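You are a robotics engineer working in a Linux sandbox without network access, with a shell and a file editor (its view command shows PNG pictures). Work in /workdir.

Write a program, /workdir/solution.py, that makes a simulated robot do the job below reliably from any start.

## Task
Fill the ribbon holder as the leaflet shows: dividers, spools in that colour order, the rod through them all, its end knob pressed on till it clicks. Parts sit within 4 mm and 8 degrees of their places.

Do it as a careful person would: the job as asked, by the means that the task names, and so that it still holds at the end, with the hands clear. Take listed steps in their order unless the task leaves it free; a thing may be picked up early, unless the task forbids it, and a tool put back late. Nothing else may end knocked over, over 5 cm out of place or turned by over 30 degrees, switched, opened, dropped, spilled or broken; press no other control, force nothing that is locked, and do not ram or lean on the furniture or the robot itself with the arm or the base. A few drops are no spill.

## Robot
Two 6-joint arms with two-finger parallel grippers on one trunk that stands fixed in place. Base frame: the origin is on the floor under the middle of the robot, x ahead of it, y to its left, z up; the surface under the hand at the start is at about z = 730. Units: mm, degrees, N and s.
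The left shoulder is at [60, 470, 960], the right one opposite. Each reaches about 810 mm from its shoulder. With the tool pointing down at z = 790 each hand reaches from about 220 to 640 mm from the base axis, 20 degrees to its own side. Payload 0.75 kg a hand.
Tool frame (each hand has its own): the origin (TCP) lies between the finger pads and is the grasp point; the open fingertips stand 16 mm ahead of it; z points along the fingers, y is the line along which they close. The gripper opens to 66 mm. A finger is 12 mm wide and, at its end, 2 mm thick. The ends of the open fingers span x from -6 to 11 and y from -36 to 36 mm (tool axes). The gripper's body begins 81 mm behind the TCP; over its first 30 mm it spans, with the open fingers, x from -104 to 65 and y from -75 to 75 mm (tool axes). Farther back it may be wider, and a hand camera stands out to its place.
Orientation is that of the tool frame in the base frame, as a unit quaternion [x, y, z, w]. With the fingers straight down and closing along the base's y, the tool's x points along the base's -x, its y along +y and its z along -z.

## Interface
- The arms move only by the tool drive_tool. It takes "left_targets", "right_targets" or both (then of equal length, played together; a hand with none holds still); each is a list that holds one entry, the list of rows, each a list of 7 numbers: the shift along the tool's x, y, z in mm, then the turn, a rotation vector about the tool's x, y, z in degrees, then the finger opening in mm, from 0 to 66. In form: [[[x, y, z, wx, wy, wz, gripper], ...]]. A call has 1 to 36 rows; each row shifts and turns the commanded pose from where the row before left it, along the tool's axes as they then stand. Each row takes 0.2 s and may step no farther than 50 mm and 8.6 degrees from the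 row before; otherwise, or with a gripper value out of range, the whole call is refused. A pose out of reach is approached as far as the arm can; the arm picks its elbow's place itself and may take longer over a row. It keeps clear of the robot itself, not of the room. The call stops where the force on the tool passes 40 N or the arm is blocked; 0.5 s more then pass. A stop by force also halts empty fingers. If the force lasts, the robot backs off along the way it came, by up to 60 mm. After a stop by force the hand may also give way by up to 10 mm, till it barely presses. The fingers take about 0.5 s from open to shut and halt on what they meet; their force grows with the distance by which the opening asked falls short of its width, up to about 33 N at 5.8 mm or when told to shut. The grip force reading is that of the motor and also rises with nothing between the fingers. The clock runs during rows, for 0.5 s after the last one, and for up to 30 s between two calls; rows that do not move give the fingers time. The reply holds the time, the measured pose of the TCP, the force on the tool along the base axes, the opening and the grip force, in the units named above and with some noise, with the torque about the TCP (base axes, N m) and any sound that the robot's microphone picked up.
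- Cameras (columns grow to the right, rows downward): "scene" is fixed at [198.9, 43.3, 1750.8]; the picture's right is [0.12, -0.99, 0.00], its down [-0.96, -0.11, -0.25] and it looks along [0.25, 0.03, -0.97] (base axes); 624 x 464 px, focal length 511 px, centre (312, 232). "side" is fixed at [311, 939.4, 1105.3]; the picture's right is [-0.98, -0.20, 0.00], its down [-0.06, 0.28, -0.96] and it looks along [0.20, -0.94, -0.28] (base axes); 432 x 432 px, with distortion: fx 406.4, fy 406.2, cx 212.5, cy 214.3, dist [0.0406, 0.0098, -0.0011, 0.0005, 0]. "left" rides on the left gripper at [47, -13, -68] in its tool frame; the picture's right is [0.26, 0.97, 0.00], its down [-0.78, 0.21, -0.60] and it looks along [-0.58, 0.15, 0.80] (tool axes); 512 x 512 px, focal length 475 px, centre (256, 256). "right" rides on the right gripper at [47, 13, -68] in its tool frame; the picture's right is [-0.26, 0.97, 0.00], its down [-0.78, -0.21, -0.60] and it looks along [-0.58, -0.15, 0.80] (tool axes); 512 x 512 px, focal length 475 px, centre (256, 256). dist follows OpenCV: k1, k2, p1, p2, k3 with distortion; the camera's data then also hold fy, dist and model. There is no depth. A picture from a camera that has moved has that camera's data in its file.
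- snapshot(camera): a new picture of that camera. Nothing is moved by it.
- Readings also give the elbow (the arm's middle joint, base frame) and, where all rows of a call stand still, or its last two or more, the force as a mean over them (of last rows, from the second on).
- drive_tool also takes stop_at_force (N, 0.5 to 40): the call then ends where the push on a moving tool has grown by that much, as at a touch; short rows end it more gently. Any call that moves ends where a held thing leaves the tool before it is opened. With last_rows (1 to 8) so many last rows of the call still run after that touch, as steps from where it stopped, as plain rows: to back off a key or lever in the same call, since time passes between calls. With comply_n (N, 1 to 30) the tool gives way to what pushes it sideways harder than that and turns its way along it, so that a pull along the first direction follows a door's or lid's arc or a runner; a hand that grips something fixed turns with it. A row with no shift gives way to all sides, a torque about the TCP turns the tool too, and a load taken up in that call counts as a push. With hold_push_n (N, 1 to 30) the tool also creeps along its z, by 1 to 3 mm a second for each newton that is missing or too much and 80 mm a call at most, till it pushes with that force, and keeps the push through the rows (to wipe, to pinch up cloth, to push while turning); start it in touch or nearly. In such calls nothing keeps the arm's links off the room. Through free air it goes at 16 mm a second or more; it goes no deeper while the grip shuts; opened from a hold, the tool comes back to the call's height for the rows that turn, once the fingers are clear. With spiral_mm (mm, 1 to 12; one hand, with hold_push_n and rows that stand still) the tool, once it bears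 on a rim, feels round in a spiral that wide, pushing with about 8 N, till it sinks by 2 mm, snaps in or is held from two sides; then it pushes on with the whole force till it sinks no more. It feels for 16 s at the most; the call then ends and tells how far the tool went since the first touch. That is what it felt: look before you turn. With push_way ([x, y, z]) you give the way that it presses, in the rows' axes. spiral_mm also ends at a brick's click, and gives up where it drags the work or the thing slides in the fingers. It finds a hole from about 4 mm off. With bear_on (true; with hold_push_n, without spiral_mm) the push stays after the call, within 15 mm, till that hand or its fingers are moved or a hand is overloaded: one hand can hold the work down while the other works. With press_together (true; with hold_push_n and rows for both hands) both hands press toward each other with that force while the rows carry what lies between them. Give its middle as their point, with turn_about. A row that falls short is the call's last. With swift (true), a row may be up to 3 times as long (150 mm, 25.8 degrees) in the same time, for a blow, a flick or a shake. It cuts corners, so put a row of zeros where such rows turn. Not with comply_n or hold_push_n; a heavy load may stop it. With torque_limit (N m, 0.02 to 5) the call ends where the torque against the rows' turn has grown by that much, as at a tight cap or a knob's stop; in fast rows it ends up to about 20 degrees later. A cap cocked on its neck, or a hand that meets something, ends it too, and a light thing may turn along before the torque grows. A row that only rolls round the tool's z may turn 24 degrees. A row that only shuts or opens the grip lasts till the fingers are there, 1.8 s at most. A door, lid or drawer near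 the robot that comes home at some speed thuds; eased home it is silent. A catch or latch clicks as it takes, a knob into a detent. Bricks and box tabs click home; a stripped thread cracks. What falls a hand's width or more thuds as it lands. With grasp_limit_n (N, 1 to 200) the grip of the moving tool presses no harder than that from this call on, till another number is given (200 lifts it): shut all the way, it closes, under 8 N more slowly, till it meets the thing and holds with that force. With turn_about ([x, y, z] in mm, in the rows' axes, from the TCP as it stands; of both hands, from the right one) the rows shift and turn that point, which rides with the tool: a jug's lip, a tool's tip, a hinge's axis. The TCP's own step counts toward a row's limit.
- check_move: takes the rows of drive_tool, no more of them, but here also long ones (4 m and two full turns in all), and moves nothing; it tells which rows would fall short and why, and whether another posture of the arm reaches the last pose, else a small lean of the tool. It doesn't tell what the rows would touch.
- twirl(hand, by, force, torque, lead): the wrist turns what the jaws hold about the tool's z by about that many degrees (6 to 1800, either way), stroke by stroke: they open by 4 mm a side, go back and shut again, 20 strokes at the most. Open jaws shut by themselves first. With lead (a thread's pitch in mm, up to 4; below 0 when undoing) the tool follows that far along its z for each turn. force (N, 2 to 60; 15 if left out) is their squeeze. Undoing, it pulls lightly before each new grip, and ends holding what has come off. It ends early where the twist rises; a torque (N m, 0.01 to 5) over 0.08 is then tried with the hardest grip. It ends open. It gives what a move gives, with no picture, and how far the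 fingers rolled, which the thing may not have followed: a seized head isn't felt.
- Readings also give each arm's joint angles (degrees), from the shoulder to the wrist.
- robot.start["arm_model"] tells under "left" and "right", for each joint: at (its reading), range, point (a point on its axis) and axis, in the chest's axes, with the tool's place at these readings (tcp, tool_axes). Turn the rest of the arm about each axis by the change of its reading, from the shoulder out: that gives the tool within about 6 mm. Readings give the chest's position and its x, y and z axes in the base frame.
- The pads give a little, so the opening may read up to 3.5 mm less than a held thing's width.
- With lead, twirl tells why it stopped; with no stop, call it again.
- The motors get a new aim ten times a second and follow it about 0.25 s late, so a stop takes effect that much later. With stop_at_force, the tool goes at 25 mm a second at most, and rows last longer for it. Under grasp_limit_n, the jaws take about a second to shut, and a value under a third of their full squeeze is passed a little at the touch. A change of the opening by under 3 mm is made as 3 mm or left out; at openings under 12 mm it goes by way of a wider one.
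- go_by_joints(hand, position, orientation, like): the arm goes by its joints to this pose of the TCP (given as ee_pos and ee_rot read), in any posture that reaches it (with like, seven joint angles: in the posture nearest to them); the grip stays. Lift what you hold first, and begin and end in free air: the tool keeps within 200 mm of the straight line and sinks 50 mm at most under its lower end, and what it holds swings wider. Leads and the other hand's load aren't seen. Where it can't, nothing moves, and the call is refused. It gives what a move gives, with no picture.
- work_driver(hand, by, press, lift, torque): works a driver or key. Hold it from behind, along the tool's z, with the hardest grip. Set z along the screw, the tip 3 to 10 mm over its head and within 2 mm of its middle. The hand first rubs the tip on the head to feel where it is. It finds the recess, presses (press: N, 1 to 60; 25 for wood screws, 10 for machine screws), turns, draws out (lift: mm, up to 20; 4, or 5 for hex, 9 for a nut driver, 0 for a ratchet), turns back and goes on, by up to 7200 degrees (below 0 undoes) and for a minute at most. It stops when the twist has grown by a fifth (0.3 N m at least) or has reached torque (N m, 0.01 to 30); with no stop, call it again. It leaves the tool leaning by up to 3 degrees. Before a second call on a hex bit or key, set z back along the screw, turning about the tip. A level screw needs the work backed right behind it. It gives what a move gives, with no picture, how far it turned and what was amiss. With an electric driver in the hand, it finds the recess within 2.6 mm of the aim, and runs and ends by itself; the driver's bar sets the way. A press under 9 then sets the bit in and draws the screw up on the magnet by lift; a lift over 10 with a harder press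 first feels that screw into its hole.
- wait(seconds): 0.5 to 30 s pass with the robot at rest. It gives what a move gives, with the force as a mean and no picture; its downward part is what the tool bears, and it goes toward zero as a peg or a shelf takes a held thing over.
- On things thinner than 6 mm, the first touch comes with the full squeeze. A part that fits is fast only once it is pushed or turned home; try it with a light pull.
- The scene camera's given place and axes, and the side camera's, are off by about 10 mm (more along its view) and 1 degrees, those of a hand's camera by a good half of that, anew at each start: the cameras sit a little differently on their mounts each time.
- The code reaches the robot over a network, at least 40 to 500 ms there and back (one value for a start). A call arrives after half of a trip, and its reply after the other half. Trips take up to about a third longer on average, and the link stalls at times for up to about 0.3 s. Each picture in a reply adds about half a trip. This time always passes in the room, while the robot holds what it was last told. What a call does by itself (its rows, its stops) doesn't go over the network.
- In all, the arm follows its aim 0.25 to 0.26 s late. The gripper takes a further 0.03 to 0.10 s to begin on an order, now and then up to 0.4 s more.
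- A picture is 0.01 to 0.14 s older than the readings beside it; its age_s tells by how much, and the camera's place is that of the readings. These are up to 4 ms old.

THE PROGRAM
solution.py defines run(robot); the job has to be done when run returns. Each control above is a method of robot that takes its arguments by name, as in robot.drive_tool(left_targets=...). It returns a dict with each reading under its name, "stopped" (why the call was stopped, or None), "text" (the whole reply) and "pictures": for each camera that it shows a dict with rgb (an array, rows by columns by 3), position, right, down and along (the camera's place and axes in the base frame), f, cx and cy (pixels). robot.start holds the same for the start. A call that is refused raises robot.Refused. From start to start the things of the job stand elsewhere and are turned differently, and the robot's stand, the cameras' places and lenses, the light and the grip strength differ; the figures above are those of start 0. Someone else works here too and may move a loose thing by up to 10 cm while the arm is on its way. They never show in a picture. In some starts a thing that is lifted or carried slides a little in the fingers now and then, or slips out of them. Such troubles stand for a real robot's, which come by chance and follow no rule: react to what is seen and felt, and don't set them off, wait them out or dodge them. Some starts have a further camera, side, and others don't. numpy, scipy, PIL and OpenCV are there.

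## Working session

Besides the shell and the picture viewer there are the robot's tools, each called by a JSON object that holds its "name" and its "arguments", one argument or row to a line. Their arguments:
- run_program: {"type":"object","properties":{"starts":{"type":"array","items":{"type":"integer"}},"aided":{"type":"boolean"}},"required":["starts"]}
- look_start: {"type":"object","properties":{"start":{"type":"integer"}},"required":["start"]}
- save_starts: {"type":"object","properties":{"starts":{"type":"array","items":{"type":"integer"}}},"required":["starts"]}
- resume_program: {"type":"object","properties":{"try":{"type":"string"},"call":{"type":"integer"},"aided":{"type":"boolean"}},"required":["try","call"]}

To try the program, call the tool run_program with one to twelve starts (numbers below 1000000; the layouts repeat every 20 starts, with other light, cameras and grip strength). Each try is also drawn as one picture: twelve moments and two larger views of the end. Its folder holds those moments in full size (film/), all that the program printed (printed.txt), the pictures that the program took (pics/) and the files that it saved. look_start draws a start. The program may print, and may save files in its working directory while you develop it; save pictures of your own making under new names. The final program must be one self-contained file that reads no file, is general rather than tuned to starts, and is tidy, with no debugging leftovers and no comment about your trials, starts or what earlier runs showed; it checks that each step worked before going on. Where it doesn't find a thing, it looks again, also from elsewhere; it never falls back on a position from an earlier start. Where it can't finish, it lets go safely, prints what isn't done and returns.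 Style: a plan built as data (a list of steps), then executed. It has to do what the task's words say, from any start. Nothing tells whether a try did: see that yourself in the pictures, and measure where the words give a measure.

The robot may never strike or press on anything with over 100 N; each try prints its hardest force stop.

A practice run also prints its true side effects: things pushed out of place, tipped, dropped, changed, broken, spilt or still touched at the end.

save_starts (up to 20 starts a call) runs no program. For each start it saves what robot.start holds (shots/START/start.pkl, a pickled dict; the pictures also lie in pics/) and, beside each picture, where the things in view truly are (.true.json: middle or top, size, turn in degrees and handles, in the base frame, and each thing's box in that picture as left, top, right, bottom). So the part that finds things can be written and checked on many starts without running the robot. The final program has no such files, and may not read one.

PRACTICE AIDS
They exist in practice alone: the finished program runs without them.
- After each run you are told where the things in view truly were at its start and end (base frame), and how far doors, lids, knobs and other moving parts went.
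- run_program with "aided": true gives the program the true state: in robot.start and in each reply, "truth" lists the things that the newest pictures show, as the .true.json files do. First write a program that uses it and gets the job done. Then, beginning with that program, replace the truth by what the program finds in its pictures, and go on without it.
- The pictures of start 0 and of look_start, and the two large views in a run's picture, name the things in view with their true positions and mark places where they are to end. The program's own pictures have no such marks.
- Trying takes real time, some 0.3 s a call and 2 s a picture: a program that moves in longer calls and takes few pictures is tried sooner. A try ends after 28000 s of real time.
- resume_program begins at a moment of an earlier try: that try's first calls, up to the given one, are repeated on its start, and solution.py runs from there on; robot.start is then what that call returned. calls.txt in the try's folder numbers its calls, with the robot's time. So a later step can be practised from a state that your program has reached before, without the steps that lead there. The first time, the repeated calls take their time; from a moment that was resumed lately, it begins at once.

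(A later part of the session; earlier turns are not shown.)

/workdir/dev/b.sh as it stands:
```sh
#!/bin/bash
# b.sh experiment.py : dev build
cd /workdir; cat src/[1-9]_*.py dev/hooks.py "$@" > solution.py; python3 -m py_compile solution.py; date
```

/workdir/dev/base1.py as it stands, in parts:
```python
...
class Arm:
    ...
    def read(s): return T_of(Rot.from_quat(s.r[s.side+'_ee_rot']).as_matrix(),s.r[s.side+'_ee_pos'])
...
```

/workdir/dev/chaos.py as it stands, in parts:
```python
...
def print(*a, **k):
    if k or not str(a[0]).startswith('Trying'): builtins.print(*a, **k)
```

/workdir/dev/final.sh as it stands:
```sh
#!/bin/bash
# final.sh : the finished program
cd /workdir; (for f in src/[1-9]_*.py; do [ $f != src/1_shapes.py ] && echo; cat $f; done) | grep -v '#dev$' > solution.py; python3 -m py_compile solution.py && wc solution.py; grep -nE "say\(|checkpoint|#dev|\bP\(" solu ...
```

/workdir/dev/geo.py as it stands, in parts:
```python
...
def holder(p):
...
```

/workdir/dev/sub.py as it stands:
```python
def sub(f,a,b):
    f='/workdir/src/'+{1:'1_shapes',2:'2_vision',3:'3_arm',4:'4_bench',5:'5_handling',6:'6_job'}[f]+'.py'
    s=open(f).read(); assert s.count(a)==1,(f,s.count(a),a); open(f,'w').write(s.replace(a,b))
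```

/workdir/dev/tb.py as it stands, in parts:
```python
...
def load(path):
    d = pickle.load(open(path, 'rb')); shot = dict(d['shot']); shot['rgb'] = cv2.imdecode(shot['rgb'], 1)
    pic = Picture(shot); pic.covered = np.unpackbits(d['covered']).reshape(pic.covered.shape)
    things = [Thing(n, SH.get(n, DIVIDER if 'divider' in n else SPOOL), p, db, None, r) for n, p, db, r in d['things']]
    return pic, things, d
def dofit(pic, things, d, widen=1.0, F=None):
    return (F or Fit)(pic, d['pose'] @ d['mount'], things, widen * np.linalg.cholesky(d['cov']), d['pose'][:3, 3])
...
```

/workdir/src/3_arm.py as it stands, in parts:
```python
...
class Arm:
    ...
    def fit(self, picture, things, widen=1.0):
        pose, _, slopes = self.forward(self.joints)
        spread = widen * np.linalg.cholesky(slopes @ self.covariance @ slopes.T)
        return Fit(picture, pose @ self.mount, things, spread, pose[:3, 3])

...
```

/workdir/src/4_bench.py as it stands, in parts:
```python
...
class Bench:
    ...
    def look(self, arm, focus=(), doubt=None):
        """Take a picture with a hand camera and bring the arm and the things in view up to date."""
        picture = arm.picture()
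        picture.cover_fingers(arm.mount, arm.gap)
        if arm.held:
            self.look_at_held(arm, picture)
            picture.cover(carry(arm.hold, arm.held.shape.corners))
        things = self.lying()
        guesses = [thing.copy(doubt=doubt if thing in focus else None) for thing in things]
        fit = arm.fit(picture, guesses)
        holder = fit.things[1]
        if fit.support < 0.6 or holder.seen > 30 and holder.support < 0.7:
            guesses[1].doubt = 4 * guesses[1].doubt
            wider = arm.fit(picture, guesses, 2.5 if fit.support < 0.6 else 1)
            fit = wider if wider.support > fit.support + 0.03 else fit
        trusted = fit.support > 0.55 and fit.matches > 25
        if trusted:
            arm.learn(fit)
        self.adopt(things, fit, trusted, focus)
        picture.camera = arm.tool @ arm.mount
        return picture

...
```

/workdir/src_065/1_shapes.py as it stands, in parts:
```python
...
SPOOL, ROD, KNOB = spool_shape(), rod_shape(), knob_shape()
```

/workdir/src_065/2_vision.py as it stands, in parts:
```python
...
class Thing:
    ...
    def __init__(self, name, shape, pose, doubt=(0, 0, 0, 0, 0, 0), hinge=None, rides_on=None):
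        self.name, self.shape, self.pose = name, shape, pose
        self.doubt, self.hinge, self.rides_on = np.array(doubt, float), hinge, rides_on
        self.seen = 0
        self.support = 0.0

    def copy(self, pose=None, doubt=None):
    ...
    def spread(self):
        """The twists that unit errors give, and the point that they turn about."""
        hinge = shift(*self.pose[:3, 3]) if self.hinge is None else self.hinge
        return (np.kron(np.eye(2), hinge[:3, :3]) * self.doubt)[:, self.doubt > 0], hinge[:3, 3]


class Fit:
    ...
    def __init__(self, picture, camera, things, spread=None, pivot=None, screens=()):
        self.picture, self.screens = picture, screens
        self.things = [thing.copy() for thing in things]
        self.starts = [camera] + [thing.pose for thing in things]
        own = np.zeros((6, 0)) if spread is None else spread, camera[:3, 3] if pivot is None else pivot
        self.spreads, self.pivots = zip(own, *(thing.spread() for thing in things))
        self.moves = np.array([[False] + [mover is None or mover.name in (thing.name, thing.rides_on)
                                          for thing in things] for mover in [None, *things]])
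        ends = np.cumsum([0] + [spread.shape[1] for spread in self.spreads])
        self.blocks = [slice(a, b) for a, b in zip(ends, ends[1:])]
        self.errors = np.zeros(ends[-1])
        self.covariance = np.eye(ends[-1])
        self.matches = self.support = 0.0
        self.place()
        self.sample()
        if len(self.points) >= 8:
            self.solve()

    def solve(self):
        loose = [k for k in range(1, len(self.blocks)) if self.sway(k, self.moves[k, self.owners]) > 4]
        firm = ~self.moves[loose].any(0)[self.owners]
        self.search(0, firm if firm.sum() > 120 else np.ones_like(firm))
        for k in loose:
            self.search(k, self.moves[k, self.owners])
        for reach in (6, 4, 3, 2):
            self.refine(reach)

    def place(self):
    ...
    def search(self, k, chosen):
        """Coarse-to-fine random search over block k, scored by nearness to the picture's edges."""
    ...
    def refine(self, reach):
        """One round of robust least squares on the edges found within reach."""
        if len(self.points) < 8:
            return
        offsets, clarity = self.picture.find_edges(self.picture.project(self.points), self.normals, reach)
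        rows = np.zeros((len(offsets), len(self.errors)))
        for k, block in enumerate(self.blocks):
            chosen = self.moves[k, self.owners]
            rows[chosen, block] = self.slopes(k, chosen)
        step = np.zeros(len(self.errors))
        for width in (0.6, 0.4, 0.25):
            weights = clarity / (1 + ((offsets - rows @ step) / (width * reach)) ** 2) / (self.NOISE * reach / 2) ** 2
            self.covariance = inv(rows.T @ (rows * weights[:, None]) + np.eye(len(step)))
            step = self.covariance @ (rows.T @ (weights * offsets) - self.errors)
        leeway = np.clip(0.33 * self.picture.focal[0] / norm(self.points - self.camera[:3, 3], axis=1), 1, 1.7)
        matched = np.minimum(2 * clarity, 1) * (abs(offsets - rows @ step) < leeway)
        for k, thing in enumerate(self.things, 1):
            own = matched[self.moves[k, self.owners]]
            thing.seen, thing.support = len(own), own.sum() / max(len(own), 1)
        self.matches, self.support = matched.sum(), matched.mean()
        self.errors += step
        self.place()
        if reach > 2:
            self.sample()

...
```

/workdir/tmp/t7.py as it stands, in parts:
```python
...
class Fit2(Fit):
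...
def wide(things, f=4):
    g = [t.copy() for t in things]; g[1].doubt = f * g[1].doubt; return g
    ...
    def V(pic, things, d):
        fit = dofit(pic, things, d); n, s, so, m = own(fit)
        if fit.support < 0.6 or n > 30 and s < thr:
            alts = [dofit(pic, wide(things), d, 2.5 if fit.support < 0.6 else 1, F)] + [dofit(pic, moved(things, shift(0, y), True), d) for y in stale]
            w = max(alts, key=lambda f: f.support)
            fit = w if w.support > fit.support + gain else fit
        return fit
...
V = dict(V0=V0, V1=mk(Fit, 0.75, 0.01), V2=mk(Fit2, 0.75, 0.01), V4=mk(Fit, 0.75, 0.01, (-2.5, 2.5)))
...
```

```bash
cd /workdir; cat src/6_job.py
```

```text
# ------------------------------------------------------------------ the job

DIVIDER_SEATS = [shift(0, y, HOLDER_FLOOR) for y in GROOVES]
SPOOL_SEATS = {colour: shift(0, y, HOLDER_FLOOR + SPOOL_RADIUS) for colour, y in zip(COLOUR_ORDER, BAYS)}
HEAD_SEAT = shift(0, HOLDER_END, HOLE_HEIGHT)
NIPPING = [pinch(shift(z=SPOOL_RADIUS - 6), 18, lean, 0) for lean in LEANS]
POKE = turn(y=35) @ DOWN @ shift(x=5, z=-FINGER_END)  # the tool with its fingertips on a face that looks along z
PULSES = (15, 18, 21, 24, 27, 30, 34, 38)  # N


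def spiral(radius, count):
    """Aims that spread evenly from the middle of a disc outwards."""
    angles = np.radians(137.5 * np.arange(count) - 47.5)
    return radius * np.sqrt(np.linspace(0, 1, count))[:, None] * np.c_[np.cos(angles), np.sin(angles)]


class Job(Handler):
    """The steps of the job. Seats are poses in the holder's frame."""

    clicked = False

    def get_ready(self):
        for arm in self.arms:
            arm.settle()
            arm.calibrate()
        self.find_board()
        for arm, point in ((self.left, (-30, 0, 0)), (self.right, (-50, -200, 0))):
            self.view(arm, np.array(point, float), 280)

    def recover(self):
        """After trouble, find out anew where everything is, and empty the hands."""
        rod = self.rod
        if rod.pose is None and rod.last_pose is not None and self.rod_gap(rod.last_pose) < 25:
            # So far in, the rod cannot fall out; it is looked for again when its head is taken.
            rod.pose, rod.rides_on, rod.doubt = rod.last_pose, self.holder.name, np.r_[0.7, 4, 0.7, 0.5, 0, 0.5]
        self.leave_ends()
        if self.overhead is not None:
            self.survey()
        self.empty_hands()

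    def offset(self, arm, seat):
        """How the held part lies from a seat."""
        return twist(inv(self.holder.pose @ seat) @ arm.tool @ arm.hold, np.eye(4))

    def watch(self, arm):
        """Look, and make sure that the holder, as far as it shows, is where it is thought to be."""
        self.look(arm)
        if self.holder.seen > 30 and self.holder.support < 0.5:
            raise Trouble("the holder is not where it was expected")

    def sits(self, part, seat):
        """Whether a divider or a spool, as last seen, is in its seat."""
        if part.pose is None:
            return False
        off = inv(self.holder.pose @ seat) @ part.pose
        square = abs(off[1, 1]) > 0.99 and (part.shape is SPOOL or off[2, 2] > 0.99)
        return square and norm(off[:3, 3]) < (7 if part.shape is SPOOL else 3.5)

    def check_seated(self, arm, part, seat):
        part.pose, part.rides_on = self.holder.pose @ seat, self.holder.name
        part.doubt = np.r_[0.5, 0.3, 0.3, 0.3, 0.3, 0.3] if part.shape is DIVIDER else np.r_[1.5, 1.5, 0.3, 0.3, 0, 1.5]
        arm.opening = 66
        view = self.vantage(arm, part.pose[:3, 3] + (0, 0, 10), 150)
        if view is not None:
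            arm.move((view, FAST))
        self.confirm(arm, part, (0.7, 0.4, 2, 0.5, 2, 0.5) if part.shape is DIVIDER else (2, 2, 2, 0.5, 0, 2), SLANTS)
        say('SEATED', part.name, P(inv(self.holder.pose @ seat) @ part.pose), 'holder', P(self.holder.pose))  #dev
        if not self.sits(part, seat):
            part.rides_on = None
            raise Trouble(f"the {part.name} does not sit in its place")

    def slot_divider(self, number):
        divider = self.dividers[number]
        seat, mouth = DIVIDER_SEATS[number], shift(0, GROOVES[number], HOLDER_SIDE)
        if self.sits(divider, seat):
            divider.rides_on = self.holder.name
            return
        arm = self.fetch(divider, self.holder.pose @ seat, self.arms)

        def over(x, y, z):
            return self.holder.pose @ mouth @ shift(x, y, z) @ inv(arm.hold)

        arm.travel(over(0, 0, 9))
        trim = np.zeros(2)
        for aim in ((0, 0), (0, 0), (-1, 0), (1, 0), (-0.5, 0.6), (-0.5, -0.6), (-1.8, 0), (1.8, 0)):
            self.watch(arm)
            say('  over', self.offset(arm, mouth), 'hold', twist(arm.hold, arm.grasped))  #dev
            arm.move((over(*aim - trim, 4), 6), (over(*aim - trim, -3.5), 3), free=False)
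            landed = self.offset(arm, mouth)
            say('  PECK', aim, landed, arm.force)  #dev
            if landed[2] < -1 and self.lower(arm, self.holder.pose @ mouth @ shift(*landed[:2], -6), 1) < 1.5:
                break
            trim += 0.4 * (landed[:2] - aim)
            arm.move((shift(z=7 - self.offset(arm, mouth)[2]) @ arm.tool, 5))
        else:
            raise Trouble(f"the {divider.name} did not enter its grooves")
        self.lower(arm, self.holder.pose @ seat @ shift(*self.offset(arm, seat)[:2]), 1)
        self.release(arm, 16)
        self.check_seated(arm, divider, seat)

    def lay_spool(self, colour):
        spool, seat = self.spools[colour], SPOOL_SEATS[colour]
        if self.sits(spool, seat):
            spool.rides_on = self.holder.name
            return
        arm = self.fetch(spool, self.holder.pose @ seat, self.arms)

        def over(height):
            return self.holder.pose @ seat @ shift(z=height) @ inv(arm.hold)

        def sinks_to(height):
            self.watch(arm)
            say('  over', self.offset(arm, seat), 'hold', twist(arm.hold, arm.grasped))  #dev
            arm.move((over(height + 12), 5), (over(height), 5), free=False)
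            return self.offset(arm, seat)[2] < height + 4

        arm.travel(over(54))
        for _ in range(3):
            if sinks_to(36) and sinks_to(8):
                break
            arm.move((shift(z=54 - self.offset(arm, seat)[2]) @ arm.tool, 8))
        else:
            raise Trouble(f"the {spool.name} did not enter its bay")
        self.seat_spool(arm, seat)

    def seat_spool(self, arm, seat):
        """Let the held spool down in the middle of its bay, as far as the fingers keep clear of the rim."""
        spool = arm.held
        tips = carry(seat @ inv(arm.hold), [finger_corner(0, 1, 0, near, 0) for near in (0, 1)])
        rim = HOLDER_TOP if abs(seat[1, 3]) > GROOVES[0] else HOLDER_FLOOR + DIVIDER_HEIGHT + 0.5
        lowest = max(rim - tips[:, 2].min(), -0.5)
        self.creep(arm, seat, lambda: inv(arm.hold), (0, 0), (max(lowest, 2), max(lowest, 2), lowest))
        self.release(arm, arm.width + 5)
        self.check_seated(arm, spool, seat)

    def centre_spools(self):
        """Look at the spools from close by, and set any that stands at one side of its bay in the middle."""
        if not self.clicked:
            for colour in COLOUR_ORDER:
                self.lay_spool(colour)
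        middle = carry(self.holder.pose, (0, 0, HOLE_HEIGHT))
        arm = self.nearest(middle)
        arm.opening = 66
        self.view(arm, middle, 180)
        self.look(arm, self.spools.values(), (2, 2, 0.5, 0.3, 0, 1.5))
        say('INSPECT', *[P(inv(self.holder.pose @ seat) @ self.spools[colour].pose)[:3] for colour, seat in SPOOL_SEATS.items() if self.spools[colour].pose is not None], np.array([part.support for part in self.parts]) * 100)  #dev
        for colour, spool in self.spools.items():
            if spool.support < 0.5 or not self.sits(spool, SPOOL_SEATS[colour]):
                self.check_seated(arm, spool, SPOOL_SEATS[colour])
        for _, colour in itertools.product(range(3), COLOUR_ORDER):
            spool, seat = self.spools[colour], SPOOL_SEATS[colour]
            x, y, _ = (inv(self.holder.pose @ seat) @ spool.pose)[:3, 3]
            if abs(y) > 1.6:
                say('NIP', colour, '%.1f %.1f' % (x, y))  #dev
                self.nip(spool, seat, x, y)

    def nip(self, spool, seat, x, y):
        """Take a spool that stands so far from its seat by its top, and seat it anew."""
        arm, grip = max(itertools.product(self.arms, NIPPING),
                        key=lambda pair: min(pair[0].comfort(self.holder.pose @ seat @ pair[1].tool), EASY_ELBOW))
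        self.make_way(arm)
        arm.opening = grip.width + 6
        arm.settle()
        arm.travel(self.holder.pose @ seat @ shift(x, y, 20) @ grip.tool)
        out = self.creep(arm, seat, lambda: grip.tool, (x, 0.7 * y), (12, 9, 6, 3, 0))
        if out < 3:
            arm.grip(0)
        say('  gap', arm.gap)  #dev
        if arm.pinches(grip.width):
            arm.held, arm.width = spool, grip.width
            arm.hold = arm.grasped = inv(shift(z=out) @ grip.tool)
            self.seat_spool(arm, seat)
        else:
            arm.grip(grip.width + 6)
            arm.move((shift(z=25) @ arm.tool, 7))
            self.check_seated(arm, spool, seat)

    def take_head(self):
        """Take the rod by its head with the left hand, where it sticks in the holder."""
        pose = self.rod.pose
        upright = max((pose @ likeness for likeness in LIKENESSES[ROD]), key=lambda pose: pose[2, 2])
        grip = max(FITTING[ROD], key=lambda grip: min(self.left.comfort(upright @ grip.tool), EASY_ELBOW))
        self.grasp(self.rod, Hold(self.left, grip, upright, 50, 0, 0), upright[:3, :3] @ (0, 20, 25))
        self.rod.rides_on = self.holder.name

    def rod_gap(self, pose):
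        """How far from home the rod is at this pose."""
        return norm((inv(self.holder.pose @ HEAD_SEAT) @ pose)[:3, 3])

    def rod_along(self, out, aim=(0, 0)):
        """The left tool's pose with the rod so far from home, and its tip off the axis by the aim."""
        inside = ROD_TIP - out
        sway = (shift(aim[0], 0, aim[1]) if inside < 30 else
                turn(x=-np.degrees(aim[1] / inside), z=np.degrees(aim[0] / inside)))
        return self.holder.pose @ HEAD_SEAT @ sway @ shift(y=out) @ inv(self.left.hold)

    def thread_rod(self):
        arm, rod = self.left, self.rod
        if rod.pose is not None and threaded(rod, self.holder):
            self.make_way(arm)
            self.take_head()
            self.back_holder()
        else:
            self.fetch(rod, self.holder.pose @ HEAD_SEAT, [arm])
            arm.travel(shift(z=15) @ self.rod_along(ROD_TIP + 20))
            self.back_holder()
            self.watch(arm)
            arm.move((self.rod_along(ROD_TIP + 8), 6))
            self.watch(arm)
        home = self.feed_rod()
        self.back_off(self.right)
        if not home:
            out = self.offset(arm, HEAD_SEAT)[1]
            arm.move((self.rod_along(out + 5), 4), (self.rod_along(ROD_TIP + 20), 8), free=False)
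            rod.rides_on = None
            raise Trouble("the rod does not go through")
        self.release(arm, arm.width + 14)
        rod.pose, rod.doubt = self.holder.pose @ HEAD_SEAT, np.r_[0.5, 1.5, 0.5, 0.3, 0, 0.3]
        self.confirm(arm, rod, 2 * rod.doubt, SLANTS)
        say('SEATED rod', P(inv(self.holder.pose @ HEAD_SEAT) @ rod.pose), 'holder', P(self.holder.pose))  #dev
        if self.rod_gap(rod.pose) > 5:
            raise Trouble("the rod is not home")

    def back_holder(self):
        """Set the right hand's open fingertips against the holder's end, so that the rod cannot push it away."""
        arm, seat = self.right, self.end_seat(self.right)
        arm.opening = 36
        arm.settle()
        arm.travel(shift(z=15) @ self.holder.pose @ seat @ shift(z=35) @ POKE)
        self.creep(arm, seat, lambda: POKE, (0, 0), (24, 16, 9, 5, 2, 0))

    def feed_rod(self):
        """Push the held rod in by short steps and feel round for any hole that it misses; tells whether it got home.

        From close by the camera sees too little of rod and holder, so the last stretch goes by the hands' readings.
        """
        left, right, hold = self.left, self.right, self.left.hold
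        backing, given = right.tool, 0
        self.rod.rides_on = self.holder.name

        def push_to(out, aim):
            nonlocal backing, given
            left.move((self.rod_along(out - given, aim), 4), free=False)
            right.take(left.reply)
            if out > 75:
                self.look(left)
                left.hold, backing = hold, right.tool
            given = twist(backing, right.tool)[:3] @ self.holder.pose[:3, 1]
            say('  FEED %.1f' % out, np.array(aim), self.offset(left, HEAD_SEAT) + (0, given, 0, 0, 0, 0), 'tip', carry(inv(self.holder.pose @ HEAD_SEAT) @ left.tool @ left.hold, [(0, -ROD_TIP, 0)])[0], left.force, 'holder', P(self.holder.pose)[[0, 1, 5]], 'given %.1f' % given)  #dev
            return self.offset(left, HEAD_SEAT)[1] + given

        aim, aims, caught = np.zeros(2), [], np.inf
        out = self.offset(left, HEAD_SEAT)[1]
        while out > 0.5:
            before, target = out, max(out - 9, -3)
            out = push_to(target, aim)
            if before - out < 0.4 * (before - target):
                if out < 8:  # the tip is through the last hole, so it is the head that has come up against the holder
                    break
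                if out < caught - 4:
                    caught, aims = out, list(aim + spiral(4.5, 14)[1:])
                say('CAUGHT %.1f' % out)  #dev
                if not aims:
                    return False
                aim = aims.pop(0)
                out = push_to(out + 3, aim)
        return True

    def end_seat(self, arm):
        """The frame on a hand's end of the holder: z points out along the rod, x is spun to suit the arm."""
        side = 1 if arm is self.left else -1
        seats = [shift(0, side * HOLDER_END, HOLE_HEIGHT) @ turn(x=-90 * side) @ turn(z=-side * (90 + spin))
                 for spin in (0, 10, 20, 30)]
        return max(seats, key=lambda seat: min(arm.comfort(self.holder.pose @ seat @ shift(z=15) @ POKE), 70))

    def creep(self, arm, seat, tool, aim, outs):
        """Bring a tool pose along a seat's axis through these distances, correcting its sideways miss at each."""
        trim = np.zeros(2)
        for number, out in enumerate(outs):
            if number % 2 == 0:
                self.watch(arm)
            arm.move((self.holder.pose @ seat @ shift(*aim - trim, out) @ tool(), 3), free=False)
            reached = (inv(self.holder.pose @ seat) @ arm.tool @ inv(tool()))[:3, 3]
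            say('  creep %.1f' % out, np.array(aim), reached, 'trim', trim, arm.force)  #dev
            trim += 0.7 * (reached[:2] - aim)
        return reached[2]

    def face_end(self, arm, part):
        """Bring the open hand before the rod's head or the knob, and make sure that it is there."""
        approach = self.holder.pose @ self.end_seat(arm) @ shift(z=KNOB_HEIGHT + 25) @ POKE
        arm.opening = 66
        if norm(twist(approach, arm.tool)[:3]) > 45:
            arm.travel(shift(z=20) @ approach)
            self.watch(arm)
        arm.move((approach, 8))
        self.confirm(arm, part, (0.7, 3, 0.7, 1, 0, 1))

    def touch_end(self, arm, part, gap):
        """Set the fingertips, a little apart, on the rod's head or the knob, and push that to within this gap."""
        self.face_end(arm, part)
        seat = self.end_seat(arm)
        out = (inv(self.holder.pose @ seat) @ part.pose)[2, 3]
        arm.grip(12)
        outs = np.r_[out + np.arange(13, 3, -3), min(out, gap) + 0.5]
        self.creep(arm, seat, lambda: POKE, (0, 0), KNOB_HEIGHT + outs)

    def knob_on_rod(self):
        """Whether the knob, as last seen, is on the rod's tip."""
        if self.knob.pose is None:
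            return False
        off = inv(self.holder.pose @ self.end_seat(self.right)) @ self.knob.pose
        return norm(off[:2, 3]) < 4 and off[2, 2] > 0.95 and abs(off[2, 3]) < 12

    def fit_knob(self):
        """Press knob and rod together in the grips that put them on or, at a second go, with the fingertips."""
        if not self.rod.rides_on:
            self.thread_rod()
        if not self.knob_on_rod():
            self.start_knob()
            checkpoint(self, 'started')  #dev
            self.clicked = self.press() and self.withstands_pull()
        elif not self.clicked:
            self.touch_end(self.left, self.rod, 0.5)
            self.touch_end(self.right, self.knob, KNOB_LIP)
            self.clicked = self.press()
        self.leave_ends()
        self.knob.pose = self.holder.pose @ self.end_seat(self.right) @ shift(z=2)
        self.knob.rides_on, self.knob.doubt = self.holder.name, np.r_[0.5, 1, 0.5, 0.5, 0, 0.5]
        self.face_end(self.right, self.knob)
        say('SEATED knob', P(inv(self.holder.pose @ self.end_seat(self.right)) @ self.knob.pose), self.knob.seen, self.knob.support, 'holder', P(self.holder.pose))  #dev
        if not self.clicked:
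            raise Trouble("the knob did not click home")

    def leave_ends(self):
        """Let go of the rod and of the knob on it, and draw the hands back along the rod."""
        for arm in self.arms:
            if arm.held and arm.held.rides_on:
                arm.held.pose, arm.held = arm.tool @ arm.hold, None
                arm.grip(arm.width + 14)
        for arm in self.arms:
            self.back_off(arm)

    def back_off(self, arm):
        """Draw a hand that is at its end of the holder back along the rod."""
        seat = self.holder.pose @ self.end_seat(arm)
        place = carry(inv(seat), arm.tool[:3, 3])
        if place[2] > 0 and norm(place) < 50:
            arm.move((shift(*25 * seat[:3, 2]) @ arm.tool, 5), free=False)

    def start_knob(self):
        """Slip the knob over the rod's tip, while the left hand keeps the rod home."""
        left, right, seat = self.left, self.right, self.end_seat(self.right)

        def along(out):
            return self.holder.pose @ seat @ shift(z=out) @ inv(right.hold)

        self.clicked = False
        self.fetch(self.knob, self.holder.pose @ seat, [right])
        right.travel(shift(z=25) @ along(50))
        self.watch(right)
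        right.move((along(30), 8))
        self.take_head()
        checkpoint(self, 'both')  #dev
        for aim in spiral(2.6, 12):
            left.move((self.rod_along(-1), 3), free=False)
            backing = left.tool
            out = self.creep(right, seat, lambda: inv(right.hold), aim, (26, 23, 20, 17, 14.5, KNOB_LIP))
            left.take(right.reply)
            out -= twist(backing, left.tool)[:3] @ self.holder.pose[:3, 1]
            say('  KNOB', np.array(aim), 'out %.1f' % out, twist(left.tool, backing))  #dev
            if out < 9:
                self.knob.rides_on = self.holder.name
                return
            right.move((along(29), 4), free=False)
        raise Trouble("the knob does not go onto the rod")

    def press(self):
        """Press the hands toward each other along the rod, in ever harder pulses; tells whether the knob clicked."""
        axis = self.holder.pose[:3, 1]  #dev
        self.push([arm.tool for arm in self.arms], [2, 4, 4])
        anchors = [arm.tool for arm in self.arms]
        for force in PULSES:
            ramp = np.linspace(3, force, force // 10 + 2).tolist()
            clicked = "snap" in self.push(anchors, ramp[1:] + 3 * [force] + ramp[::-1])
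            drifts = np.array([twist(arm.tool, anchor)[:3] for arm, anchor in zip(self.arms, anchors)])
            say('  PRESS', force, clicked, *[twist(arm.tool, anchor) for arm, anchor in zip(self.arms, anchors)], 'closed %.1f' % ((drifts[1] - drifts[0]) @ axis), self.left.force, self.right.force)  #dev
            if clicked or norm(drifts, axis=1).max() > 6:
                break
        return clicked

    def withstands_pull(self):
        """Whether the hands, holding rod and knob, stay together under a light pull."""
        anchors = [arm.tool for arm in self.arms]
        self.push(anchors, [0, -1, -2, -2])
        left, right = (twist(arm.tool, anchor)[:3] @ self.holder.pose[:3, 1] for arm, anchor in zip(self.arms, anchors))
        say('  PULL %.1f' % (left - right))  #dev
        self.push(anchors, [0, 1, 2])
        return left - right < 2

    def push(self, poses, forces):
        """Let both hands press inward along the rod with these forces, a row each; returns what was heard.

        Sounds between two calls are not reported, so a pulse has to begin and end within one.
        """
        axis = self.holder.pose[:3, 1]
        rows = [[], []]
        for force in forces:
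            steps = [arm.rows([arm.pressing(pose, way * force * axis)])
                     for arm, pose, way in zip(self.arms, poses, (-1, 1))]
            for own, step in zip(rows, steps):
                own += step + [[0] * 6 + step[-1][6:]] * (max(map(len, steps)) - len(step))
        reply = self.robot.drive_tool(left_targets=rows[:1], right_targets=rows[1:])
        for arm in self.arms:
            arm.take(reply)
            if reply["stopped"]:
                arm.settle()
        return str(reply.get("heard", ""))

    def stand_clear(self):
        self.leave_ends()
        self.empty_hands()
        for arm in self.arms:
            self.park(arm)


Step = namedtuple("Step", "text action arguments")
PLAN = [
    Step("find the board and the parts", Job.get_ready, ()),
    *(Step(f"slot divider {k + 1} into its grooves", Job.slot_divider, (k,)) for k in range(len(GROOVES))),
    *(Step(f"lay the {colour} spool in its bay", Job.lay_spool, (colour,)) for colour in COLOUR_ORDER),
    Step("centre the spools in their bays", Job.centre_spools, ()),
    Step("push the rod through from the left", Job.thread_rod, ()),
    Step("press the knob on till it clicks", Job.fit_knob, ()),
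    Step("check that the spools are still centred", Job.centre_spools, ()),
    Step("take the hands clear", Job.stand_clear, ()),
]
ATTEMPTS = 8


def carry_out(job, step):
    """Try a step, taking stock anew after each failure; tells whether it worked."""
    for attempt in range(ATTEMPTS):
        try:
            if attempt:
                job.recover()
            step.action(job, *step.arguments)
            checkpoint(job, step.action.__name__ + ''.join(map(str, step.arguments[:1])))  #dev
            return True
        except (Trouble, job.robot.Refused, np.linalg.LinAlgError) as trouble:
            print(f"Trying to {step.text}: {trouble}.")
            say('TROUBLE', step.text, trouble)  #dev
    return False


def run(robot):
    job = Job(robot)
    for number, step in enumerate(PLAN):
        if not carry_out(job, step):
            carry_out(job, PLAN[-1])
            print("Not done: " + "; ".join(step.text for step in PLAN[number:-1]) + ".")
            return
    print("The ribbon holder is filled.")
```

```bash
cd /workdir; cp -r src src_069; cat dev/off.py; python3 - <<'E'
exec(open('dev/sub.py').read())
sub(2,'''        ends = np.cumsum([0] + [spread.shape[1] for spread in self.spreads])
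''','''        self.rolling = np.array([False] + [thing.shape is SPOOL for thing in things])
        ends = np.cumsum([0] + [spread.shape[1] for spread in self.spreads])
''')
sub(2,'''            self.search(k, self.moves[k, self.owners])
        for reach in (6, 4, 3, 2):
            self.refine(reach)
''','''            self.search(k, self.telling(k))
        for reach in (6, 4, 3, 2):
            self.refine(reach)

    def telling(self, k):
        """The edges that tell best where thing k is: spools that ride on it can roll, so they count only at need."""
        moving = self.moves[k, self.owners]
        steady = moving & ~self.rolling[self.owners]
        return steady if steady.sum() > 40 else moving
''')
sub(2,'''            own = matched[self.moves[k, self.owners]]
            thing.seen, thing.support = len(own), own.sum() / max(len(own), 1)
''','''            own, telling = matched[self.moves[k, self.owners]], matched[self.telling(k)]
            thing.seen, thing.support = len(own), own.sum() / max(len(own), 1)
            thing.certainty = telling.sum() / max(len(telling), 1)
''')
sub(2,'''        self.seen = 0
        self.support = 0.0
''','''        self.seen = 0
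        self.support = self.certainty = 0.0  # the share of its edges that matched: of all, and of the telling ones
''')
sub(4,'''holder.seen > 30 and holder.support < 0.7:''','''holder.seen > 30 and (holder.support < 0.7 or holder.certainty < 0.75):''')
sub(4,'''fit = wider if wider.support > fit.support + 0.03 else fit''','''fit = wider if wider.support > fit.support + 0.01 else fit''')
sub(6,'''(-0.5, 0.6), (-0.5, -0.6), (-1.8, 0), (1.8, 0)):''','''(-0.5, 0.6), (-0.5, -0.6), (-1.8, 0), (1.8, 0)):''')
E
grep -n "def fit" -A8 src/3_arm.py
```

```text
# off.py : offline job from a checkpoint
import sys,glob,pickle,time
exec(''.join(open(f).read() for f in sorted(glob.glob('/workdir/src/[1-9]_*.py'))+['/workdir/dev/hooks.py']))
def say(*a): pass
class R: 
    class Refused(Exception): pass
def offline(path): return restore(R(),'/workdir/runs/'+path)
158:    def fit(self, picture, things, widen=1.0):
159-        pose, _, slopes = self.forward(self.joints)
160-        spread = widen * np.linalg.cholesky(slopes @ self.covariance @ slopes.T)
161-        return Fit(picture, pose @ self.mount, things, spread, pose[:3, 3])
162-
163-    def learn(self, fit):
164-        """Correct the model of the readings by a fit of the hand camera's picture."""
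165-        slopes = self.forward(self.joints)[2]
166-        before = slopes @ self.covariance @ slopes.T
```

```bash
cd /workdir; cat > tmp/t8.py <<'E'
exec(open('/workdir/tmp/t7.py').read().split("if __name__")[0])
def VN(pic, things, d):
    fit = dofit(pic, things, d); h = fit.things[1]
    if fit.support < 0.6 or h.seen > 30 and (h.support < 0.7 or h.certainty < 0.75):
        w = dofit(pic, wide(things), d, 2.5 if fit.support < 0.6 else 1)
        fit = w if w.support > fit.support + 0.01 else fit
    return fit
def VC(pic, things, d):
    fit = dofit(pic, things, d); h = fit.things[1]
    if fit.support < 0.6 or h.seen > 30 and h.certainty < 0.75:
        w = dofit(pic, wide(things), d, 2.5 if fit.support < 0.6 else 1)
        fit = w if w.support > fit.support + 0.01 else fit
    return fit
V['VN']=VN; V['VC']=VC
def job2(path):
    cv2.setNumThreads(1)
    pic, things, d = load(path); f = VC(pic, things, d); h = f.things[1]
    return h.seen, h.support, h.certainty, f.support
if __name__ == '__main__':
    names = sys.argv[1:]; allref = pickle.load(open('/workdir/tmp/ref.pkl', 'rb')); ref = [r for r in allref if r[2][0][0][0] > 40][1::4]
    with Pool(2) as p: out = [o for o in p.map(job, [(r, names) for r in ref], 4) if o]
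    for label, sel in (('empty', lambda o: o[1] == 0 and not o[2]), ('spools', lambda o: o[1] > 0 and not o[2]), ('end-on', lambda o: o[2])):
        rows = [o for o in out if sel(o)]; print(label, len(rows))
        for k in names:
            e = np.array([abs(np.array(o[3][k])).max(1) for o in rows]); print('  ', k, 'share >1mm %', 100 * (e > 1).mean(0), '>2mm', 100 * (e > 2).mean(0))
    with Pool(2) as p: s = np.array(p.map(job2, [r[0] for r in allref][::2], 4))
    s = s[s[:,0]>30]; print(len(s))
    for q in (0,0.5,1,2,5,10,25,50): print(q, np.percentile(s[:,1],q).round(2), np.percentile(s[:,2],q).round(2))
E
time timeout 570 python3 tmp/t8.py VN VC
```

```text
empty 39
   VN share >1mm % [10.3 15.4  7.7] >2mm [ 5.1 10.3  7.7]
   VC share >1mm % [12.8 17.9 10.3] >2mm [ 7.7 10.3 10.3]
spools 77
   VN share >1mm % [0.  2.6 0. ] >2mm [0.  1.3 0. ]
   VC share >1mm % [0.  1.3 0. ] >2mm [0.  1.3 0. ]
end-on 39
   VN share >1mm % [30.8 35.9 35.9] >2mm [15.4 17.9  5.1]
   VC share >1mm % [30.8 33.3 41. ] >2mm [17.9 12.8 12.8]
337
0 0.56 0.41
0.5 0.62 0.62
1 0.67 0.66
2 0.67 0.68
5 0.74 0.72
10 0.75 0.76
25 0.81 0.81
50 0.88 0.85
real	5m7.105s
user	10m0.852s
sys	0m4.451s
```

```bash
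cd /workdir; cat > tmp/t9.py <<'E'
exec(open('/workdir/tmp/t8.py').read().split("if __name__ == '__main__':\n    names = sys.argv[1:]; allref")[0])
if __name__ == '__main__':
    names = sys.argv[1:]; allref = pickle.load(open('/workdir/tmp/ref.pkl', 'rb')); ref = [r for r in allref if r[2][0][0][0] > 40][1::4]
    ref = [r for r in ref if r[1]==0]
    with Pool(2) as p: out = [o for o in p.map(job, [(r, names) for r in ref], 4) if o]
    for o in out:
        e = {k: abs(np.array(o[3][k])).max(1).round(1) for k in names}
        if max(v.max() for v in e.values())>1:
            pic,things,d=load(o[0]); print(o[0][-40:], 'dist %.0f'%norm((d['pose']@d['mount'])[:3,3]-things[1].pose[:3,3]), e)
E
time timeout 570 python3 tmp/t9.py V0 VN
```

```text
/workdir/runs/069_start23916/f0098.pkl dist 300 {'V0': array([2.3, 2.1, 2.2]), 'VN': array([2.3, 2.1, 2.1])}
/workdir/runs/069_start23916/f0184.pkl dist 290 {'V0': array([1.6, 1.4, 0.4]), 'VN': array([0.2, 1.3, 0.9])}
/workdir/runs/069_start286/f0038.pkl dist 267 {'V0': array([0. , 1.3, 0.1]), 'VN': array([0. , 1.2, 0.1])}
/workdir/runs/069_start286/f0083.pkl dist 274 {'V0': array([3.8, 4.9, 0.7]), 'VN': array([4.6, 4.9, 4.6])}
/workdir/runs/069_start66405/f0030.pkl dist 230 {'V0': array([3.1, 3.4, 1.2]), 'VN': array([0.9, 1. , 8. ])}
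/workdir/runs/069_start66405/f0047.pkl dist 218 {'V0': array([0. , 2.2, 0.3]), 'VN': array([0.1, 2.1, 0.2])}
/workdir/runs/069_start66405/f0234.pkl dist 273 {'V0': array([1.7, 0.2, 0.4]), 'VN': array([1.2, 0.2, 0.3])}
/workdir/runs/069_start99128/f0053.pkl dist 218 {'V0': array([0. , 0.1, 2.7]), 'VN': array([0.1, 0.1, 2.8])}
real	0m41.316s
user	1m20.685s
sys	0m0.606s
```

```bash
cd /workdir; python3 - <<'E'
exec(open('dev/sub.py').read())
sub(4,'''holder.seen > 30 and (holder.support < 0.7 or holder.certainty < 0.75):''','''holder.seen > 30 and holder.certainty < 0.75:''')
sub(6,'''        for aim in ((0, 0), (0, 0), (-1, 0), (1, 0), (-0.5, 0.6), (-0.5, -0.6), (-1.8, 0), (1.8, 0)):
''','''        for aim in GROOVE_AIMS:
''')
sub(6,'''NIPPING = [''','''GROOVE_AIMS = ((0, 0), (0, 0), (-1, 0), (1, 0), *itertools.product((-0.5, 0.5), (0.6, -0.6)), (-1.8, 0), (1.8, 0))
NIPPING = [''')
E
dev/final.sh; dev/b.sh dev/full.py; cat dev/full.py
```

```text
 1957 11446 95245 solution.py
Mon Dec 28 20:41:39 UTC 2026
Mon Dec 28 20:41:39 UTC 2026

import traceback
def verdict(robot):
    r = robot.snapshot(camera='scene'); t = r.get('truth')
    if not t: return
    t = t['things'] if isinstance(t, dict) else t
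    get = lambda n: np.array([x['centre'] for x in t if x['name'] == n]).reshape(-1, 3)
    d, s, rod, knob = get('divider'), get('ribbon spool'), get('spool rod'), get('end knob')
    if len(d) == 4 and len(rod) and len(knob):
        o = d.mean(0); u = (rod[0] - knob[0]) * [1, 1, 0]; u /= norm(u); R = np.array([np.cross(u, [0, 0, 1]), u, [0, 0, 1]])
        rel = lambda a: sorted(((a - o * [1, 1, 0]) @ R.T).tolist(), key=lambda p: -p[1])
        dd = np.array(rel(d)) - [(0, y, 768.5) for y in GROOVES]
        ds = np.array(rel(s)) - [(0, y, 774.5) for y in BAYS] if len(s) == 5 else np.full((1, 3), 99.)
        say('VERDICT div %.1f spool %.1f' % (norm(dd, axis=1).max(), norm(ds, axis=1).max()), 'spool y', ds[:, 1], 'x', ds[:, 0], 'rod', np.array(rel(rod))[0], 'knob', np.array(rel(knob))[0], 'tilts', [x['tilt'] for x in t if x['name'] in ('divider', 'ribbon spool')])
    else: say('VERDICT incomplete', len(d), len(s), len(rod), len(knob))
_run = run
def run(robot):
    robot = Rec(robot)
    try: _run(robot); verdict(robot)
    except Exception: say(traceback.format_exc()); print('CRASH', traceback.format_exc()[-300:])
```

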